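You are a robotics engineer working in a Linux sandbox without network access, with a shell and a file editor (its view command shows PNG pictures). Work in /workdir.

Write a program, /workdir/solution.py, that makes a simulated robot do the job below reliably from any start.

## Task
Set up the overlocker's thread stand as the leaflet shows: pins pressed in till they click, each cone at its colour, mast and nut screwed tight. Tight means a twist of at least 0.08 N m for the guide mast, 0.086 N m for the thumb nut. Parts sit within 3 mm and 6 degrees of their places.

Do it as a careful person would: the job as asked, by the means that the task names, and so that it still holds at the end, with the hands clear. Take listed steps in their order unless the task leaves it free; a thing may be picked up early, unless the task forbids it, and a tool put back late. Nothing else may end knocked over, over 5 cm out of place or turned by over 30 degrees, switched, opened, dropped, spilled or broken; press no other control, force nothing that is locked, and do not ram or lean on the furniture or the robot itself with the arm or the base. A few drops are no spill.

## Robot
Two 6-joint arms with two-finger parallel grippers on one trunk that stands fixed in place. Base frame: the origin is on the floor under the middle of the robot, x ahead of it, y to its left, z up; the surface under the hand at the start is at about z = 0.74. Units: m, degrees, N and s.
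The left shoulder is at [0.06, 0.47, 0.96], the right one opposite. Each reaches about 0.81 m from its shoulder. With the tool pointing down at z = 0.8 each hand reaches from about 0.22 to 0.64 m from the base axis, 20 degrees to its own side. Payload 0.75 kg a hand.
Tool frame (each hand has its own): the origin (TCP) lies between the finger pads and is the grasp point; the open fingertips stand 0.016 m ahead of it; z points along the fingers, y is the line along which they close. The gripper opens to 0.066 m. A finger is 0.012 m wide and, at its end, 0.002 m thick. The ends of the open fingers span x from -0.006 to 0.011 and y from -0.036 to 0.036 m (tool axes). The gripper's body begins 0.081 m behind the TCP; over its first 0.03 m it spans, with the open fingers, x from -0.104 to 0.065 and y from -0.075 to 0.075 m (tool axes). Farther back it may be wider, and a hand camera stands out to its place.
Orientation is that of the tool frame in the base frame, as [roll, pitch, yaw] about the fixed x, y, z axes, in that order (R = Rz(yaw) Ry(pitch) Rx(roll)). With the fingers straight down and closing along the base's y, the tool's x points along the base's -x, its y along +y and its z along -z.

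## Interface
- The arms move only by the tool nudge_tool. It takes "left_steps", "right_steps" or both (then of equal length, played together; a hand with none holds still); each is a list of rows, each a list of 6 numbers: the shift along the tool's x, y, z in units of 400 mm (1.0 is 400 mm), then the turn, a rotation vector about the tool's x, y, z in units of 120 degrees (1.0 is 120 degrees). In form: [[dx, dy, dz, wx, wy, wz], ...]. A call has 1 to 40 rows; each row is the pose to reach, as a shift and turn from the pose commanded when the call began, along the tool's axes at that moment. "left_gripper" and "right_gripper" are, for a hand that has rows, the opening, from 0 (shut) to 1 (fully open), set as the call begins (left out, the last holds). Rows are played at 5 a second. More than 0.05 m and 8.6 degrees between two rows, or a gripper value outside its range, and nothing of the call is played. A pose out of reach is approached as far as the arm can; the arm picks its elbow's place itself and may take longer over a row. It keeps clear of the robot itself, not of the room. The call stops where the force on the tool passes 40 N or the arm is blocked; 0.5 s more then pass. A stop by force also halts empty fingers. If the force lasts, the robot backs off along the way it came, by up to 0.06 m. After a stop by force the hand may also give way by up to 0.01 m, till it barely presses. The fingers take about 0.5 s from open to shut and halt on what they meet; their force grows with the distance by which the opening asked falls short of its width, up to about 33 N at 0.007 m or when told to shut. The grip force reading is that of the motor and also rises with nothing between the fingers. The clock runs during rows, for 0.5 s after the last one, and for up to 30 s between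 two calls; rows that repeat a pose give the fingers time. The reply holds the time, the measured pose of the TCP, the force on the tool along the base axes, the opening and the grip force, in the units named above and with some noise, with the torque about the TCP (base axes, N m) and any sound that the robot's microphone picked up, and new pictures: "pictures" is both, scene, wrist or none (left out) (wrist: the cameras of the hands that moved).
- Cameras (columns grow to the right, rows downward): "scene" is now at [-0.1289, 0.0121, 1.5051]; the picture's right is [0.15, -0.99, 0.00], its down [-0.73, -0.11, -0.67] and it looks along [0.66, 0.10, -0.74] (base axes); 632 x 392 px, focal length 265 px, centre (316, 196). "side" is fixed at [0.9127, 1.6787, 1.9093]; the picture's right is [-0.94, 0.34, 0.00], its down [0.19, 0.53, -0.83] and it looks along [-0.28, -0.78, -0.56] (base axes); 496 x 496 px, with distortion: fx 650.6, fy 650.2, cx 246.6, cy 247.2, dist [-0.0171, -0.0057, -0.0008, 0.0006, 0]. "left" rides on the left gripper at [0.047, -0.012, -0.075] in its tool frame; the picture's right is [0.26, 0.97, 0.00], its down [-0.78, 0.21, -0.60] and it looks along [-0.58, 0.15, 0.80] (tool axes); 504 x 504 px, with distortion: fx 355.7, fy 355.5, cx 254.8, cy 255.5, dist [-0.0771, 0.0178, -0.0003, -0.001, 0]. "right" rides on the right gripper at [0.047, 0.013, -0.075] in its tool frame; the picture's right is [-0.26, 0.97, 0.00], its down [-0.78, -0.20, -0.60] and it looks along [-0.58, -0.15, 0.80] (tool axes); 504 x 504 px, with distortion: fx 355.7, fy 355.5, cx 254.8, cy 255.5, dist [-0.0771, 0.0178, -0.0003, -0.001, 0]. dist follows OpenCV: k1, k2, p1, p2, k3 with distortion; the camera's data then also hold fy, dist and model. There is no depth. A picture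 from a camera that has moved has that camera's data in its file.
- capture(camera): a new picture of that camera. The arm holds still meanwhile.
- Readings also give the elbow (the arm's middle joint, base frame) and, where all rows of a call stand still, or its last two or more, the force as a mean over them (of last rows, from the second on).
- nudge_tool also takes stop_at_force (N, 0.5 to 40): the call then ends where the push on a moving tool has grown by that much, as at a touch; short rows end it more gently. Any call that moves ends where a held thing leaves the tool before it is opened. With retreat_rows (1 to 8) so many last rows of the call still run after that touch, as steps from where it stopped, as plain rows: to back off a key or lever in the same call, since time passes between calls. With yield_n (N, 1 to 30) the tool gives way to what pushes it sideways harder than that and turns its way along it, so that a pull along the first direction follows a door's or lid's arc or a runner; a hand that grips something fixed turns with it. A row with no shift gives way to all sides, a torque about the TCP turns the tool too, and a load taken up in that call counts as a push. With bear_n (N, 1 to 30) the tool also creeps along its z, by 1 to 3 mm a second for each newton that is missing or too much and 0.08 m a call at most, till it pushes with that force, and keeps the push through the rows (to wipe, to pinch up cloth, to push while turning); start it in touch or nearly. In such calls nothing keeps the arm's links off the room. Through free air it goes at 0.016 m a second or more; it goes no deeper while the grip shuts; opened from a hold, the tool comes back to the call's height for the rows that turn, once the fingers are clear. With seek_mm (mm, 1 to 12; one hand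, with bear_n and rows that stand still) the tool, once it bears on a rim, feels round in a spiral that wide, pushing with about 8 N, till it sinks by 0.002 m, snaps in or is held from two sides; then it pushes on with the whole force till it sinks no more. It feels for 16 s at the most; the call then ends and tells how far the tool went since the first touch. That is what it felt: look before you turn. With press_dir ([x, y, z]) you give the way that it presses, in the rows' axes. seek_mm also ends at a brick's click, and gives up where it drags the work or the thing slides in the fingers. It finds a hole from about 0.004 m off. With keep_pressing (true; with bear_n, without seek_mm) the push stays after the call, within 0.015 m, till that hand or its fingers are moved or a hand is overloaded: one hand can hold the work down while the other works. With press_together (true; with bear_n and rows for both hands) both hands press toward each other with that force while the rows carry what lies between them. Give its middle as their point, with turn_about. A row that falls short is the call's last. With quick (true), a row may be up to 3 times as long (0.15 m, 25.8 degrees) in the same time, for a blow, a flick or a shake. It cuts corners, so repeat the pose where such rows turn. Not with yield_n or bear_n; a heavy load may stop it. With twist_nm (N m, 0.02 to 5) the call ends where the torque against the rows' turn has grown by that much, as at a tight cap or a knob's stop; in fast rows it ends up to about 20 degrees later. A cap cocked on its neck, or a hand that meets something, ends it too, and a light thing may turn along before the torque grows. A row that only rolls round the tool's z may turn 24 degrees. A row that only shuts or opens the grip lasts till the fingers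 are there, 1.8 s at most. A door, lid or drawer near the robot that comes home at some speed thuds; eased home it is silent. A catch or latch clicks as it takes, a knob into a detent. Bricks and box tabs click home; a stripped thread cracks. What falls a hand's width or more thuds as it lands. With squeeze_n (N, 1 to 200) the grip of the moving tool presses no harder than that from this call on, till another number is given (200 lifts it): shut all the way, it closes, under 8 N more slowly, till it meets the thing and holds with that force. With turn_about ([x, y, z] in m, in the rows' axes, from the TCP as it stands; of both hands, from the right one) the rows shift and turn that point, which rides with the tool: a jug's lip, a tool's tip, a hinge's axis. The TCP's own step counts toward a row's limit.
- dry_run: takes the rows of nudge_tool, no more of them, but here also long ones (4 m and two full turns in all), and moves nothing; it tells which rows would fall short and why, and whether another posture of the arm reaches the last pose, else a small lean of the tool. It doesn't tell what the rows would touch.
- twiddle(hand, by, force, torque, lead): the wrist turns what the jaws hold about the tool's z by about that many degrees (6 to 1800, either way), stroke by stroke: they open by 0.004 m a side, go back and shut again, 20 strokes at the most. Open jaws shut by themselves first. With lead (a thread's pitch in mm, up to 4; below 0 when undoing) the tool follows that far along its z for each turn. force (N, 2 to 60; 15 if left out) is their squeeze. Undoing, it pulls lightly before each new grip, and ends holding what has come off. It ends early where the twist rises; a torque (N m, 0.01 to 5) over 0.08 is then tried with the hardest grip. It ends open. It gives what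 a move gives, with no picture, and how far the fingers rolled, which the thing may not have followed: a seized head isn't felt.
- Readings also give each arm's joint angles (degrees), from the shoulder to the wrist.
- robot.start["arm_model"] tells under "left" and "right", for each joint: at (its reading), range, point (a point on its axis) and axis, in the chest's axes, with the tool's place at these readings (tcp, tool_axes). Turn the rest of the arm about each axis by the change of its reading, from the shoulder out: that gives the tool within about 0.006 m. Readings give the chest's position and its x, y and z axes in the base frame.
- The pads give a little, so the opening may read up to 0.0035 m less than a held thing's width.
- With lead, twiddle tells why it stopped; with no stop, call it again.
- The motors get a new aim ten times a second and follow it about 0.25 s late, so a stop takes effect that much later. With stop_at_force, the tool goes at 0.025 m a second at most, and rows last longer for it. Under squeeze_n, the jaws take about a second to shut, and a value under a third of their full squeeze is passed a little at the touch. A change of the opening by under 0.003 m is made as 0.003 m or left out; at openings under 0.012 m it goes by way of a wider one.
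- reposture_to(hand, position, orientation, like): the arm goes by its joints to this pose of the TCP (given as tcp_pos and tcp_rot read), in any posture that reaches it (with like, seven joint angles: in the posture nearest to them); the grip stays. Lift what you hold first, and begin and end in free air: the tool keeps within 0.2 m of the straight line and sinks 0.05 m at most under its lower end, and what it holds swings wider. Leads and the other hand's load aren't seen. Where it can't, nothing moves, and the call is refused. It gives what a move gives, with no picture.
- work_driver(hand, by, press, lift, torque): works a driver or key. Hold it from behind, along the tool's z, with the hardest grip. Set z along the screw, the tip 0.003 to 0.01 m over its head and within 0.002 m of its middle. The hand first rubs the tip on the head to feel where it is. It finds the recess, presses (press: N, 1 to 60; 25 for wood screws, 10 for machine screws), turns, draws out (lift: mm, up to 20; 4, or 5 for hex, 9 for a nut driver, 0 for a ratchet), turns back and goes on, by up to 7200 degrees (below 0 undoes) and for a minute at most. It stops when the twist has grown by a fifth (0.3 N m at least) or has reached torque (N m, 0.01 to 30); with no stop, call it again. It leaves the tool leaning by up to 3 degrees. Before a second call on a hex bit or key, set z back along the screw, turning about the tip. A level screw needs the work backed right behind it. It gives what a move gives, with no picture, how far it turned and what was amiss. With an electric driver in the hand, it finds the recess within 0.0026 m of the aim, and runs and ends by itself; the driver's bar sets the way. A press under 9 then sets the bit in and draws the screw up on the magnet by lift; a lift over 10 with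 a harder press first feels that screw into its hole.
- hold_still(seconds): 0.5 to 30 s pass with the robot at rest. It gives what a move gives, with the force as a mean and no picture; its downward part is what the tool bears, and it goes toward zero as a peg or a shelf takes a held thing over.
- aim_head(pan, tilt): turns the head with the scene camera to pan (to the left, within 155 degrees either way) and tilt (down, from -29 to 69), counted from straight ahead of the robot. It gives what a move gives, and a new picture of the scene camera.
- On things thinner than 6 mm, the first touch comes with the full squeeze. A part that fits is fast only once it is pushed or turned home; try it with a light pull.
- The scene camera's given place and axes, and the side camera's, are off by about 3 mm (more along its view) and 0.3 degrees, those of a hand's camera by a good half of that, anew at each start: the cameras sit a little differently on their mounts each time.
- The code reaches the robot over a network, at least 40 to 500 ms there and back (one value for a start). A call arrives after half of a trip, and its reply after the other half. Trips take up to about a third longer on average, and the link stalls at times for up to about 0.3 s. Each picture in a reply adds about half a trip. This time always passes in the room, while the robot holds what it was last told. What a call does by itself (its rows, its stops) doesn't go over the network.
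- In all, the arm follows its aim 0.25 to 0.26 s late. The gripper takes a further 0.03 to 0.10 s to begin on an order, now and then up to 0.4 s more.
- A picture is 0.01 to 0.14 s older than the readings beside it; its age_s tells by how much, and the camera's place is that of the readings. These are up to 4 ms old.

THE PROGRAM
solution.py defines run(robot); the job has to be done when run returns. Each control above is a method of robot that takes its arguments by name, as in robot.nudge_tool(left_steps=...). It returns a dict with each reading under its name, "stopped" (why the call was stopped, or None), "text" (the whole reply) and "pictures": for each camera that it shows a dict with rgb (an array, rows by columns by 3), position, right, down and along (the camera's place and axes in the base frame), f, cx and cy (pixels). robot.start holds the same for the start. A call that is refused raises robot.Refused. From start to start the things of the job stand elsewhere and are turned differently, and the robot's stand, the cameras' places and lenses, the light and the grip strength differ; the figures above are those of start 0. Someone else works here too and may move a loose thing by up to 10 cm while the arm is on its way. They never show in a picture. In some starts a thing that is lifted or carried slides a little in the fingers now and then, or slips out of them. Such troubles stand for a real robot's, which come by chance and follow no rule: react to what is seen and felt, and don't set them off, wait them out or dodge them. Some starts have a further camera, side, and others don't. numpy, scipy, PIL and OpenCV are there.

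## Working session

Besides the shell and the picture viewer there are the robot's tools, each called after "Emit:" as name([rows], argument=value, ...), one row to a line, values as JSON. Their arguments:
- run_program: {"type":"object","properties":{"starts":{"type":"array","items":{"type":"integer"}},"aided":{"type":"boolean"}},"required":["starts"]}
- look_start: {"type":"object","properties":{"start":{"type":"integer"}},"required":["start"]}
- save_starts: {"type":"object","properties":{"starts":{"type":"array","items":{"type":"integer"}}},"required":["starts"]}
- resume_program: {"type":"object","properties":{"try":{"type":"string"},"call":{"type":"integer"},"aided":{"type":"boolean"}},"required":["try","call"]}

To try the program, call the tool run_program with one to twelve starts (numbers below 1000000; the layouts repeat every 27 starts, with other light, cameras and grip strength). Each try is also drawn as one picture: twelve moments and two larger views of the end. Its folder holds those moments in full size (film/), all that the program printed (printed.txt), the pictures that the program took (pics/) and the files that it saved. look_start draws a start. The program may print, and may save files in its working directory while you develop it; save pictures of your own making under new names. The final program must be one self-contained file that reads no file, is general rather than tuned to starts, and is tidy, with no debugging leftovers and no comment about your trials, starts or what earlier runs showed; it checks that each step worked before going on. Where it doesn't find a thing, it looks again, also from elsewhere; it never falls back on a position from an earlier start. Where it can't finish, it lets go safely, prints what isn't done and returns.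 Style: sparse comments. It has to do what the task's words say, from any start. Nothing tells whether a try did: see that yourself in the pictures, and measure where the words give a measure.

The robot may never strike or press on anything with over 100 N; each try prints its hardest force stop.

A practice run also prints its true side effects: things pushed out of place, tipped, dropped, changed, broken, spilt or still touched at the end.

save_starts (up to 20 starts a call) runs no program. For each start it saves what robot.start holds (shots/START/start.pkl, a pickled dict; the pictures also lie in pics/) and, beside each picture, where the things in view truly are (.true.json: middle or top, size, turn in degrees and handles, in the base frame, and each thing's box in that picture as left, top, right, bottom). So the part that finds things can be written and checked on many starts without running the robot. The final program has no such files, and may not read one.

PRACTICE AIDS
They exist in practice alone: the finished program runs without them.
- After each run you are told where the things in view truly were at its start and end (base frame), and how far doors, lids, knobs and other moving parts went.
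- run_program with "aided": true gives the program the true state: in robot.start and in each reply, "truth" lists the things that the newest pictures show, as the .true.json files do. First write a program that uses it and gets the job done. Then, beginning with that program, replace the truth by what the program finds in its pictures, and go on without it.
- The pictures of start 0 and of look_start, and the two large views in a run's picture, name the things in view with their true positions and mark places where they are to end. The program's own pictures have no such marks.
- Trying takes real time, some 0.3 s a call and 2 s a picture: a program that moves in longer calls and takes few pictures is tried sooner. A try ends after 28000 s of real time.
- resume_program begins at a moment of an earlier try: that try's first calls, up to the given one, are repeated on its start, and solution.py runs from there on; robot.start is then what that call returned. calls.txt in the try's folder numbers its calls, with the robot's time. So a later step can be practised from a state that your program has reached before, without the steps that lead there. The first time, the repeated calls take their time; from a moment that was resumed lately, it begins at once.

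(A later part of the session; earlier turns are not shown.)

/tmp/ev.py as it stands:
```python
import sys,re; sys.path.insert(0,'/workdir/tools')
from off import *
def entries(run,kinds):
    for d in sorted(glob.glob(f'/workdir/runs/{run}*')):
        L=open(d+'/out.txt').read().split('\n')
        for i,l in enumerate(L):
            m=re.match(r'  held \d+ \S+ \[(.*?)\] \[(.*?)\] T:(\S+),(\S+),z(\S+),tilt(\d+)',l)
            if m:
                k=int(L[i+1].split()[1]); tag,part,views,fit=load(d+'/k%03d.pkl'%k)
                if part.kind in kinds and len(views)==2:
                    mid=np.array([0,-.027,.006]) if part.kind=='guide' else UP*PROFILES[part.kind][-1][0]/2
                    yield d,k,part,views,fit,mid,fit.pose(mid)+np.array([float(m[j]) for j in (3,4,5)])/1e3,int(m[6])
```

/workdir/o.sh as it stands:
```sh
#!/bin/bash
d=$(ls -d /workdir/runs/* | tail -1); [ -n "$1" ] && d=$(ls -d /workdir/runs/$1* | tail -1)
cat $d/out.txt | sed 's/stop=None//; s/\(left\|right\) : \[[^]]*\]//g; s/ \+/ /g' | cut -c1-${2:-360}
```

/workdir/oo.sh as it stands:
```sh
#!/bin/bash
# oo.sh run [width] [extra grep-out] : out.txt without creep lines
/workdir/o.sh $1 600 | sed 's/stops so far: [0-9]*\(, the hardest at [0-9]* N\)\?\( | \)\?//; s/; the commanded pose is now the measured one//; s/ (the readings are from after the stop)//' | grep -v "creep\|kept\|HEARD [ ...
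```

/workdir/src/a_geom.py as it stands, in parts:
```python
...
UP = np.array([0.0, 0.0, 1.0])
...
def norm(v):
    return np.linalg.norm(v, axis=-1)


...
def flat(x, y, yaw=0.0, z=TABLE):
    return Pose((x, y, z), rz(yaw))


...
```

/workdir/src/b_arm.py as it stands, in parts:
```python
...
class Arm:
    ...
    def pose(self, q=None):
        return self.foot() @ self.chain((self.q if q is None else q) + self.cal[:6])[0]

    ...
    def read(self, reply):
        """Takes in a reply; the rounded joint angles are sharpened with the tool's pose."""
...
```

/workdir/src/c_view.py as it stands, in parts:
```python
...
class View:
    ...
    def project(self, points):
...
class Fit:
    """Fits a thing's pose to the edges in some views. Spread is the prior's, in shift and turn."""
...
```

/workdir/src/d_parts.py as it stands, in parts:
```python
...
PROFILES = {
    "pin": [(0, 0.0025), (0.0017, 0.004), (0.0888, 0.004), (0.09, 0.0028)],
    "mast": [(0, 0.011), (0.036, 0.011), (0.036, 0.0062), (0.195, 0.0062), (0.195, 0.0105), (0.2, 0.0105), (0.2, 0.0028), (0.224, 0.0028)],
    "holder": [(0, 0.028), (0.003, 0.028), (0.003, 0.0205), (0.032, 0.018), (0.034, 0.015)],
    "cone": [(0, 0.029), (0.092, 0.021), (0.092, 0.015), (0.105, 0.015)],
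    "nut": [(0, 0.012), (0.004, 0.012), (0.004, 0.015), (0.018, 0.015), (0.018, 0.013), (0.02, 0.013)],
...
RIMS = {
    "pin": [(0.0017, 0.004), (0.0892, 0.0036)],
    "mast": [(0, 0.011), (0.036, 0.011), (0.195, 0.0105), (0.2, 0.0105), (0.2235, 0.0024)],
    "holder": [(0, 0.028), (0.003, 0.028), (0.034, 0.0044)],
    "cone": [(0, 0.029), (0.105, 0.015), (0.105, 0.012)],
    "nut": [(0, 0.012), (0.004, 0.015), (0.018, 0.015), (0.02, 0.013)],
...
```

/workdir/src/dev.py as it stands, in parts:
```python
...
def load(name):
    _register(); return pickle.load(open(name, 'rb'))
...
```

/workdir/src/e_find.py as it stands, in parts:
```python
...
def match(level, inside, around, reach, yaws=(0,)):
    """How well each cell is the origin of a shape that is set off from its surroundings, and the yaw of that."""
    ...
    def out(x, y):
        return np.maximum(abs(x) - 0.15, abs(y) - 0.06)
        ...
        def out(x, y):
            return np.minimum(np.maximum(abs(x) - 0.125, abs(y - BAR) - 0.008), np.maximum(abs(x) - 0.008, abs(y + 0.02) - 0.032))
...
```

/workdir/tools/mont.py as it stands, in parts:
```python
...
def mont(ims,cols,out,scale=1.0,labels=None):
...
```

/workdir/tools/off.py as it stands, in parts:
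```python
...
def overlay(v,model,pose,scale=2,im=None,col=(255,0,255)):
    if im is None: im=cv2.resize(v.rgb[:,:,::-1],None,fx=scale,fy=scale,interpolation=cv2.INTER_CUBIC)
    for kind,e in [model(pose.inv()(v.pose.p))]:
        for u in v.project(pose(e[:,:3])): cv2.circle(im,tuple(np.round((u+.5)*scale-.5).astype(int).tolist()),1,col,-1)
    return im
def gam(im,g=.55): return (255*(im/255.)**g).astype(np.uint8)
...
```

```bash
cd /workdir && awk '/STEP put nut/{p=1} p' runs/039_start13/out.txt | grep -B14 "try 2" | cut -c1-150; for s in 0 9 13 22; do echo == $s; ./oo.sh 039_start$s 150 anchor | grep -A9 "^pick.*cone" | grep "try\|down\|left [a-z]* cone\|^pick" | cut -c1-90; done; grep JUDGE runs/039*/out.txt
```

```text
      creep [ 0.11 -0.19 -5.79] -4.0
      creep [ 0.42 -0.73 -5.32] -3.8
      creep [ 0.18 -0.77 -5.27] -3.3
      creep [ 0.1  -1.36 -4.81] -3.3
      creep [ 0.08 -1.34 -4.52] -2.8
      creep [-0.21 -1.22 -4.17] -2.5
      creep [-0.12 -1.19 -4.09] -2.2
      creep [-0.26 -1.18 -4.13] -2.1
      creep [-0.26 -1.11 -3.55] -2.1
      creep [-0.1  -0.76 -2.91] -1.5
      creep [-0.02 -0.36 -0.48] 0.5
      creep [-0.57 -0.2  -0.09] 2.5
      creep [-0.54  0.15  1.91] 4.5
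      creep [ 0.31  4.89 21.08] 6.5
  try 2 [ -0.39  -4.8  -21.08] [ 2.7  2.9 11.9]
== 0
pick yellow cone right tilt 25 (81, (0.85), ([-1.72, -0.32, 1.4 ]), 'T:0.5,0.2,z-3.3,tilt0
pick yellow cone left tilt 15 (79, (0.78), ([0.09, 1.04, 1.38]), 'T:0.3,-1.1,z-1.9,tilt0/0
 try 0 [ 0.87 -1.05 -4.18] [ 2.1 -1.5 4.7]
 down [ 0.79 -0.19 4.6 ] [ 1.1 -2.1 5.7]
 left yellow cone T:-1.5,-1.6,z0.5,tilt0/0.0
pick green cone right tilt 45 (73, (0.87), ([-0.11, 2.18, 0.58]), 'T:-0.2,-2.3,z-2.2,tilt0
 try 0 [-0.53 0. -2.45] [ 4.8 12.9 1.2]
 try 1 [-0.9 -0.87 -3.87] [-3.8 -6.1 0.4]
 down [1.19 1.28 5.06] [-2.1 -1.2 6.1]
 left green cone T:1.0,-0.7,z0.5,tilt0/0.0
pick red cone right tilt 35 (80, (0.9), ([ 1.49, -0.67, 1.11]), 'T:-2.6,1.2,z-2.6,tilt0/0.
 try 0 [-0.42 -0.54 -2.97] [2.2 5.8 1.3]
 down [1.25 0.37 2.7 ] [-0.7 -0.6 4.5]
 left red cone T:1.5,1.2,z0.5,tilt0/0.0
pick blue cone right tilt 25 (79, (0.84), ([-1.51, -0.86, 1.53]), 'T:0.4,1.1,z-3.1,tilt0/0
 try 0 [ 0.13 -0.55 -4.78] [0.8 2.9 3.5]
 down [-0.3 0.07 2.86] [1.4 1.3 4.4]
 left blue cone T:-2.0,0.1,z0.5,tilt0/0.0
== 9
pick yellow cone right tilt 35 (74, (0.84), ([-2.19, -1.31, 0.53]), 'T:-0.9,-1.0,z-2.0,til
 try 0 [-1.03 -0.08 -3.64] [2. 4.6 4.2]
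 down [-0.57 -0.02 2.46] [-1.2 -2.9 3. ]
 left yellow cone T:0.8,1.4,z0.5,tilt0/0.0
pick red cone right tilt 35 (72, (0.81), ([0.67, 1.63, 0.83]), 'T:-3.9,-1.3,z-1.7,tilt0/0.
 try 0 [-0.25 1. -4.12] [1.8 3.2 3.2]
 down [0.46 0.12 2.3 ] [2. 2.5 2.4]
 left red cone T:0.1,0.4,z0.5,tilt0/0.0
pick green cone right tilt 35 (72, (0.81), ([-0.51, 1.52, 0.83]), 'T:-1.5,-2.4,z-1.8,tilt0
 try 0 [ 0.07 0.68 -4.44] [1.7 2.6 3.5]
 down [0.59 0.51 2.35] [1.9 2.7 3.7]
 left green cone T:1.4,0.9,z0.5,tilt0/0.0
pick blue cone right tilt 25 (77, (0.81), ([-1.36, -0.42, 1.23]), 'T:-1.3,-1.3,z-2.1,tilt0
 try 0 [ 0.4 0.85 -4.44] [1.5 2. 3.6]
 down [0.3 0.36 2.21] [2.3 1.5 6.5]
 left blue cone T:-0.2,-0.1,z0.5,tilt0/0.0
== 13
pick green cone right tilt 55 (53, (0.66), ([ 0.16, -1.34, 0.56]), 'T:0.0,1.3,z-1.5,tilt0/
 try 0 [ 0.56 -0.82 -5.66] [1.6 5.7 2.9]
 down [ 0.83 -4.2 1.69] [-0.5 1.9 6.6]
 left green cone T:-1.1,-1.9,z0.5,tilt0/0.0
pick yellow cone right tilt 45 (68, (0.8), ([-0.66, -0.97, 1.25]), 'T:1.0,1.2,z-2.6,tilt0/
 try 0 [ 0.86 0.78 -5.32] [5.5 2.3 3. ]
 down [ 2.35 -2.23 3.56] [4.2 0.8 2.4]
 left yellow cone T:2.0,-0.6,z0.5,tilt0/0.0
pick red cone right tilt 25 (78, (0.81), ([ 0.38, -0.72, 1.31]), 'T:1.0,0.6,z-2.8,tilt0/0.
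 try 0 [ 0.34 -0.24 -3.38] [1.2 4.9 3.3]
 down [ 2.12 -2.95 2.51] [0.3 1.7 5.5]
 left red cone T:0.8,-3.1,z0.5,tilt0/0.0
pick blue cone right tilt 25 (78, (0.8), ([-1.22, -0.07, 1.25]), 'T:0.6,0.1,z-2.3,tilt0/0.
 try 0 [ 0.43 -0.29 -3.33] [1.5 2.9 4.1]
 down [-0.22 -2.74 2.74] [1. 3.6 6.4]
 left blue cone T:1.7,-1.3,z0.5,tilt0/0.0
== 22
pick green cone right tilt 25 (83, (0.86), ([-0.58, 0.99, 0.14]), 'T:0.2,-0.4,z-1.7,tilt0/
 try 0 [ 0.37 4.86 -3.67] [-0.8 -0.2 2.4]
 down [ 0.87 -1.03 3.71] [-0.3 3. 3.8]
 left green cone T:0.7,-0.3,z0.5,tilt0/0.0
pick yellow cone right tilt 25 (67, (0.71), ([-1.76, 0.1 , 0.37]), 'T:1.1,-1.0,z-1.8,tilt0
 try 0 [-0.14 0.58 -5.87] [-3.2 -5.5 1.2]
 down [ 0.27 -0.47 2.05] [0.4 0. 5. ]
 left yellow cone T:1.1,1.0,z0.5,tilt0/0.0
pick red cone right tilt 15 (69, (0.68), ([-0.87, 0.12, 0.26]), 'T:-0.2,0.1,z-1.4,tilt0/0.
 try 0 [ 0.82 1.72 -4.34] [0.8 2.1 5. ]
 down [ 0.17 -1.99 2.4 ] [2.8 3.8 5.9]
 left red cone T:-0.6,-1.6,z0.5,tilt0/0.0
pick blue cone right tilt 15 (76, (0.76), ([-0.77, -0.03, 0.21]), 'T:0.8,-0.4,z-1.8,tilt0/
 try 0 [-0.4 -0.56 -3.36] [-0.2 1.9 5.2]
 down [ 0.41 -1.37 2.17] [-0.2 1.2 11.9]
 left blue cone T:-0.0,-1.0,z0.5,tilt0/0.0
runs/039_start0/out.txt:JUDGE h-0,0,0/0 h-0,-0,0/0 h-0,-0,0/0 h-0,0,0/0 m0,-0,0/0 c-1,-0,0/0 c1,1,0/0 c-1,2,0/0 c-0,-2,0/0 p-0,0,0/0 p-0,-0,0/0 p-0,0,0/0 p0,-1,0/0 g1,0,-2/7y2 n2,-2,33/6
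runs/039_start13/out.txt:JUDGE h0,1,0/0 h0,1,0/0 h-1,1,0/0 h0,1,0/0 m0,0,0/0 c-2,1,0/0 c1,2,0/0 c0,3,0/0 c-2,1,0/0 p0,0,0/0 p0,0,0/0 p0,1,0/0 p0,1,0/0 g-5,1,-0/0y-13 n0,0,-0/0
runs/039_start22/out.txt:JUDGE h0,0,0/0 h1,1,0/0 h-1,-1,0/0 h-0,1,0/0 m-1,-1,0/0 c1,-1,0/0 c0,0,0/0 c2,1,0/0 c2,1,0/0 p-0,1,1/0 p-0,-1,0/0 p0,-0,0/0 p-1,-0,0/0 g-2,0,-2/7y-2 n314,-234,-965/90
runs/039_start25/out.txt:JUDGE h1,1,0/0 h1,1,0/0 h1,-1,0/0 h-0,0,0/0 m-0,0,0/0 c221,80,-48/96 c140,80,-21/0 c319,-4,-21/0 c125,204,-21/0 p1,1,0/1 p-0,-1,0/1 p1,-1,1/1 p1,2,0/2 g-305,-53,-206/0y5 n266,-151,-230/0
runs/039_start3/out.txt:JUDGE h20,210,-18/0 h-12,-412,-18/0 h-101,-462,-18/0 h-76,-74,-18/0 m-0,-0,0/0 c-6,-318,-21/0 c13,-159,-21/0 c-88,-269,-21/0 c-14,-240,-21/0 p-2,-51,-30/111 p250,124,2/0 p227,92,2/0 p205,59,2/0 g226,169,-204/11y-108 n-297,-304,-230/0
runs/039_start9/out.txt:JUDGE h-1,0,0/0 h-0,0,0/0 h-1,1,0/0 h-0,-0,0/0 m-0,-1,0/0 c-1,1,0/0 c0,2,0/0 c-1,1,0/0 c-1,0,0/0 p-0,-0,0/0 p-1,-0,0/0 p-0,0,1/0 p-0,-1,0/0 g-1,-0,-2/7y-2 n-137,199,-225/90
```

```bash
cd /workdir && cat runs/039_start13/printed.txt | head -30; ls runs/039_start13 | grep -v "^k\|^ck" ; sed -n 1,60p tools/sim.py; cat tools/simall.sh
```

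```text
calls.txt
film
film.png
out.txt
pics
printed.txt
solution.py
"""kinematic dry run of the whole job: sim.py layouts.."""
import sys; sys.path.insert(0,'/workdir/tools')
from rooms import *
class F:
    def __init__(s,p): s.pose=p; s.share=1; s.count=99
LOG=[]
def nt(*a):
    if a[0] in('fetch','aside','drag','shift'): LOG.append(a)
off.note=nt; off.keep=lambda *a:None; off.against=lambda *a:''; off.locate=lambda part,*a,**k:F(part.pose)
off.Arm.lag=lambda s,q,w:np.zeros(6); off.Arm.give=lambda s,q,f:np.zeros(6)
class Dry(Job):
    def upd(s):
        for a in s.arms:
            if a.held: a.held.pose=a.pose()@a.hold
    def play(s,commands,**o):
        for a,c in commands.items():
            a.q=c[-1].copy(); s.reply['clock']+=len(c)*.2+.7
            if a.name+'_gripper' in o: a.opening=o[a.name+'_gripper']*OPEN
            s.maxq=max(s.maxq,max(q[2] for q in c))
        s.upd()
    def follow(s,paths,learn=True,rest=3,**o): return s.play(paths,**o)
    def shift(s,arm,by,rows=2):
        q=arm.solve(arm.pose().moved(by),arm.q)
        if q is None: raise Trouble('reach in shift')
        s.play({arm:[q]})
    def grip(s,arm,width,wait=4,**o): arm.opening=width or s.width
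    def look(s,arm): return None
    def look_both(s,arm,w,a):
        if w is None and a is not None and arm.held and not s.aside: s.blind.append(arm.held.kind)
        return []
    def measure_hold(s,*a): pass
    def measure_lean(s,arm,pin,views): return pin.pose
    def base_in_place(s,v): return True
    def find_base(s): s.rise()
    def pick(s,arm,part,grip): s.width=HANDLING[part.kind].width; LOG.append(('pick',arm.name[0],round(np.arccos(-grip.axis[2]*.9999)/RAD))); super().pick(arm,part,grip)
    def drag(s,g): s.width=.006; super().drag(g)
    def press(s,arm,f): return True
    def haul(s,arm,shift): s.play({arm:[arm.solve(arm.pose().moved(shift),arm.q)]})
    def roll(s,arm,angle,step,**o): arm.q[5]=-arm.side*angle; return True
def go(n):
    J=room(n); J.__class__=Dry; J.reply={'clock':0,'text':'snap','stopped':None,'left_moment':[0,0,1],'right_moment':[0,0,1],'left_grasp_force':0,'right_grasp_force':0}; J.maxq=0; J.blind=[]; J.aside=False
    class Rb: truth=[]
    J.robot=Rb
    for a in J.arms: a.opening=OPEN; a.held=None
    LOG.clear(); err=''; t=time.time()
    try: whole(J)
    except Trouble as e: err='!! '+str(e)+' @'+'/'.join(f.name for f in traceback.extract_tb(e.__traceback__)[2:])
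    out=[]
    for l in LOG:
        if l[0]=='fetch': out.append(f'{l[1][0]}{min(l[3]):.0f}')
        elif l[0]=='pick': out[-1]+=f'{l[1]}{l[2]}'
        elif l[0]=='aside': out.append(f'A{l[1].kind[0]}{l[2]:.0f}')
        elif l[0]=='drag': out.append(f'D{l[1]:.0f}{l[2] and l[2][0]}{norm(l[3] if l[3] is not None else [0])*100:.0f}cm')
    P=J.base.pose
    print(n,'%.2f/%.2f'%tuple(norm((P(STUD)-a.shoulder)[:2]) for a in J.arms),' '.join(out),J.blind or '',err,'%.0fs'%(time.time()-t),flush=True)
    return J
def whole(J):
    J.shift_base()
    for kind,seats in SEATS.items():
        for _ in seats: J.mount(kind)
export OMP_NUM_THREADS=1 OPENBLAS_NUM_THREADS=1; cd /workdir
python3 tools/sim.py 0 1 2 3 4 5 6 7 8 9 10 11 12 13 > /tmp/s1.txt 2>&1 &
python3 tools/sim.py 14 15 16 17 18 19 20 21 22 23 24 25 26 > /tmp/s2.txt 2>&1; wait; cat /tmp/s1.txt /tmp/s2.txt
```

```bash
cd /workdir && cat > /tmp/c1.py <<'E'
import sys,re; sys.path.insert(0,'/workdir/tools')
from off import *
ims=[]
for d in sorted(glob.glob('/workdir/runs/039_start*')):
    L=open(d+'/out.txt').read().split('\n')
    for i,l in enumerate(L):
        m=re.match(r"pick \w+ cone .*T:(\S+),(\S+),z(\S+),tilt",l)
        if m and len(ims)<6 and i%2:
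            k=int(L[i+1].split()[1]); tag,part,views,fit=load(d+'/k%03d.pkl'%k)
            P=flat(*(fit.pose.p[:2]+np.array([float(m[1]),float(m[2])])/1e3))
            v=views[0]
            im=overlay(v,part.model,P,2,gam(cv2.resize(v.rgb[:,:,::-1],None,fx=2,fy=2,interpolation=cv2.INTER_CUBIC),.7))
            c=(v.project(P([0,0,.06]))*2).round().astype(int); c=np.clip(c,300,1008-300)
            ims.append(im[c[1]-300:c[1]+300,c[0]-250:c[0]+250][::-1,::-1])
mont(ims,3,'/workdir/v/a.png',1)
E
python3 /tmp/c1.py
```

```text
(no output)
```

View /workdir/v/a.png

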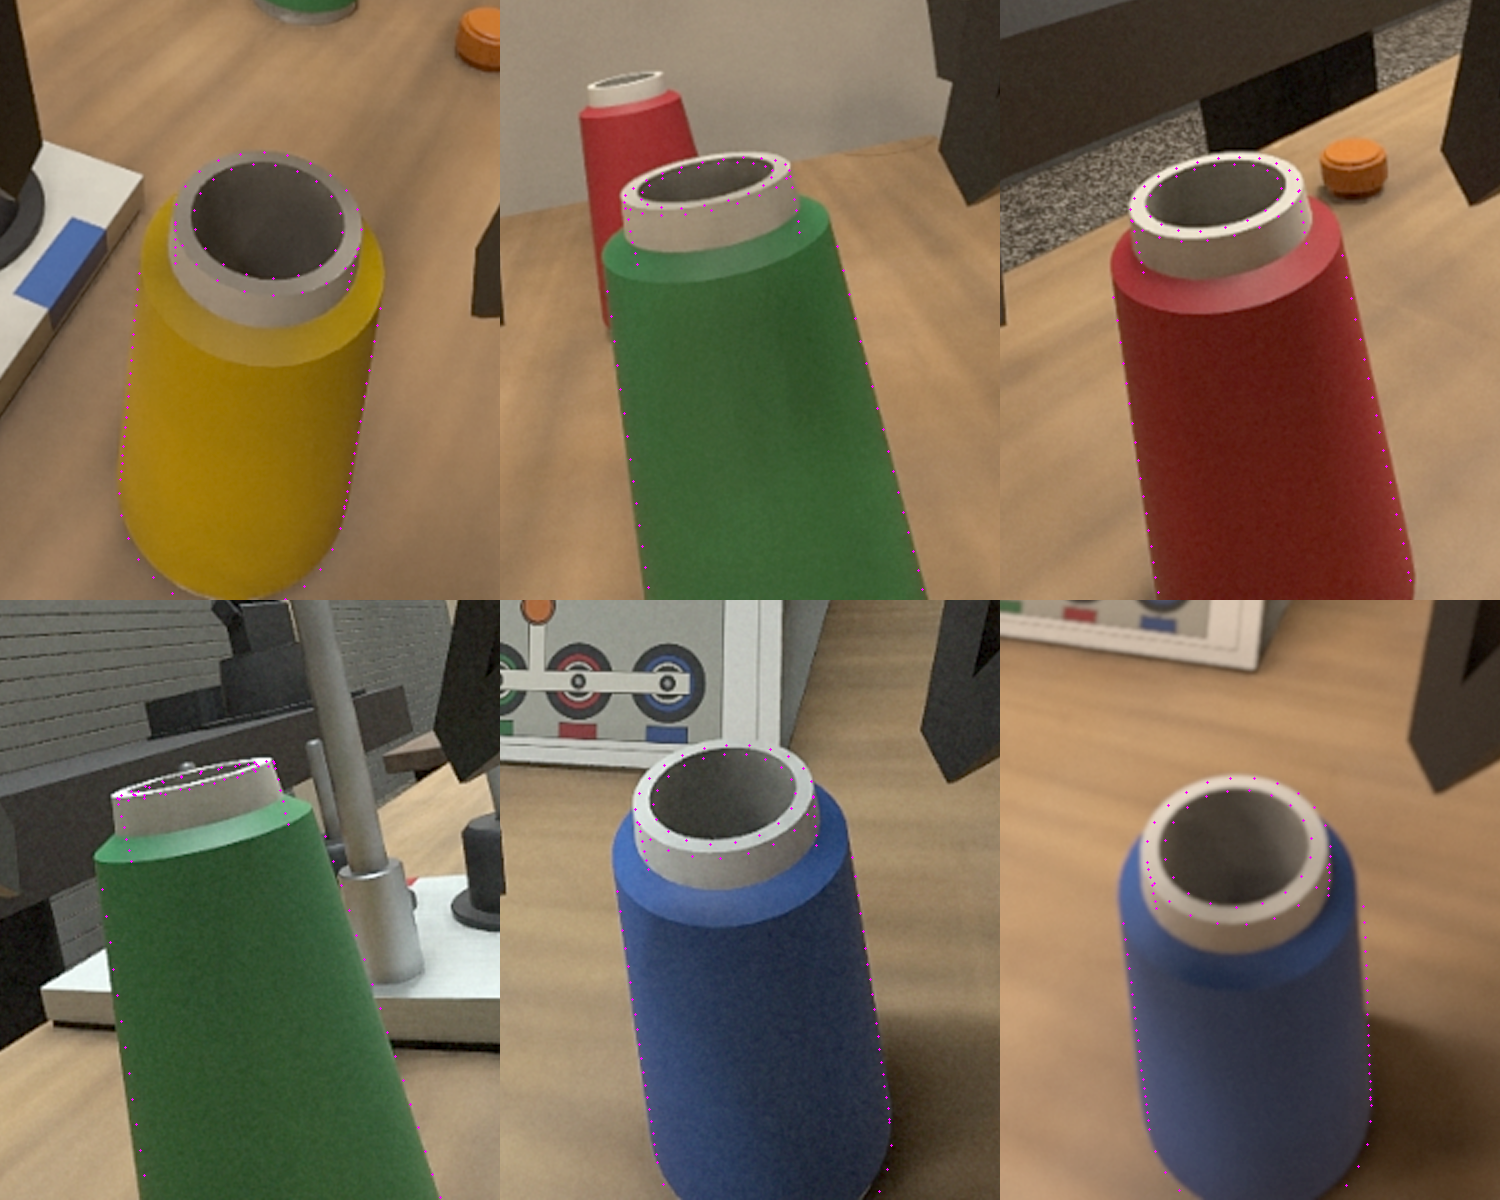

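```bash
cd /workdir && cat > /tmp/c2.py <<'E'
import sys,re; sys.path.insert(0,'/tmp')
from ev import *
import off
E=list(entries('039',('cone',)))[::2]
print(len(E))
def setp(p):
    r0,z0,r1,z1,rt,zt,ri,H=p
    off.PROFILES['cone']=[(0,r0-.002),(z0,r0),(z1,r1),(zt,rt),(H,rt)]
    off.RIMS['cone']=[(z1,r1),(zt,rt),(H,rt),(H,ri)]
def score(p,show=False):
    setp(p); tot=0; errs=[]
    for d,k,part,views,fit,mid,true,tilt in E:
        f=Fit(part.model,views,fit.pose,np.r_[[0.003]*3,[0.05]*3],(4,3,2.5))
        tot+=f.share*(1-0.5*f.rms); errs.append((true-f.pose(UP*.052))*1e3)
    if show: print(np.array(errs).mean(0),np.array(errs).std(0))
    return tot/len(E)
print('old',np.mean([e[4].share*(1-.5*e[4].rms) for e in E]), np.std([(e[6]-e[4].pose(e[5]))*1e3 for e in E],0))
p=np.array([.0285,.006,.0205,.092,.015,.096,.012,.104]); s=score(p,True); print(s)
for step in (.001,.0005,.00025):
    for i in (0,2,3,4,5,6):
        for sg in (1,-1):
            while True:
                q=p.copy(); q[i]+=sg*step; t=score(q)
                if t>s: p,s=q,t
                else: break
    print(step,p*1e3,s); score(p,True)
E
time python3 /tmp/c2.py
```

```text
17
old 0.4463194663212202 [0.65 0.86 0.33]
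[ 0.43  0.44 -1.06] [1.04 1.49 0.55]
0.4034720752220877
0.001 [ 29.5   6.   20.5  94.   15.   97.   12.  104. ] 0.5606933764547885
[-0.1  -0.16 -0.93] [0.52 0.58 0.37]
0.0005 [ 29.    6.   20.5  94.   15.   97.   12.  104. ] 0.5616376581829133
[ 0.19  0.09 -0.98] [0.58 0.84 0.38]
0.00025 [ 29.25   6.    20.5   94.    15.25  97.    12.25 104.  ] 0.6038458482096271
[ 0.05  0.03 -0.97] [0.5  0.59 0.33]
real	0m7.450s
user	0m7.188s
sys	0m0.351s
```

```bash
cd /workdir && cat > /tmp/an.py <<'E'
import glob,re,sys,numpy as np,collections
R=collections.defaultdict(list)
for f in glob.glob('/workdir/runs/%s*/out.txt'%sys.argv[1]):
    kind=None; arm=None
    for l in open(f):
        m=re.match(r'STEP (\w+) (\w+)',l)
        if m: kind=m[2] if m[1]=='put' else m[1]
        m=re.match(r'(pick .*?|tamp \S+) (left|right) ',l)
        if m: arm=m[2]
        m=re.match(r'    anchor (\w+) (\d+) (\S+) \[(.*)\]',l)
        if m: R[kind,'own' if m[1]==arm else 'watch'].append([int(m[2]),float(m[3]),np.linalg.norm([float(x) for x in m[4].split()])])
for k,v in sorted(R.items()):
    v=np.array(v); print(k,len(v),*[np.percentile(v[:,i],[0,10,50,90,100]).round(2).tolist() for i in range(3)])
E
python3 /tmp/an.py 039
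```

```text
('cone', 'own') 34 [0.0, 0.0, 21.5, 49.6, 63.0] [0.0, 0.0, 0.26, 0.49, 0.55] [0.0, 0.0, 0.28, 0.65, 0.76]
('cone', 'watch') 34 [8.0, 15.9, 41.0, 76.4, 90.0] [0.23, 0.29, 0.52, 0.79, 0.9] [0.1, 0.18, 0.49, 0.68, 0.95]
('guide', 'own') 10 [7.0, 7.0, 10.5, 23.5, 28.0] [0.1, 0.12, 0.16, 0.34, 0.47] [0.21, 0.34, 0.59, 0.93, 0.94]
('guide', 'watch') 10 [22.0, 26.5, 31.5, 41.1, 42.0] [0.35, 0.48, 0.59, 0.73, 0.75] [0.09, 0.22, 0.43, 0.62, 0.7]
('holder', 'own') 84 [8.0, 23.3, 45.0, 75.0, 85.0] [0.18, 0.32, 0.52, 0.69, 0.85] [0.03, 0.25, 0.5, 0.78, 1.31]
('holder', 'watch') 57 [24.0, 35.0, 59.0, 94.4, 110.0] [0.41, 0.54, 0.75, 0.93, 0.95] [0.06, 0.15, 0.38, 0.53, 0.72]
('mast', 'own') 32 [4.0, 9.1, 27.0, 131.6, 143.0] [0.8, 0.91, 0.97, 1.0, 1.0] [0.12, 0.19, 0.44, 0.76, 0.91]
('mast', 'watch') 32 [53.0, 54.0, 151.0, 179.7, 184.0] [0.81, 0.83, 0.88, 0.98, 0.98] [0.05, 0.14, 0.44, 0.79, 0.84]
('nut', 'own') 56 [9.0, 13.5, 19.5, 26.0, 31.0] [0.16, 0.2, 0.42, 0.6, 0.78] [0.1, 0.25, 0.54, 0.83, 1.06]
('nut', 'watch') 56 [10.0, 13.5, 41.0, 53.0, 58.0] [0.1, 0.14, 0.35, 0.48, 0.5] [0.14, 0.43, 1.63, 2.88, 2.99]
('pin', 'own') 77 [36.0, 43.6, 61.0, 84.4, 111.0] [0.5, 0.59, 0.86, 0.95, 0.98] [0.13, 0.27, 0.46, 0.65, 0.85]
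('pin', 'watch') 77 [83.0, 112.0, 152.0, 196.0, 220.0] [0.77, 0.79, 0.85, 0.95, 0.97] [0.16, 0.26, 0.42, 0.82, 1.17]
('press', 'own') 16 [56.0, 57.5, 69.0, 73.0, 76.0] [0.67, 0.74, 0.86, 0.9, 0.91] [0.18, 0.28, 0.53, 0.89, 1.04]
('press', 'watch') 16 [32.0, 50.5, 75.0, 130.5, 176.0] [0.71, 0.74, 0.84, 0.94, 0.97] [0.06, 0.09, 0.43, 0.68, 0.96]
```

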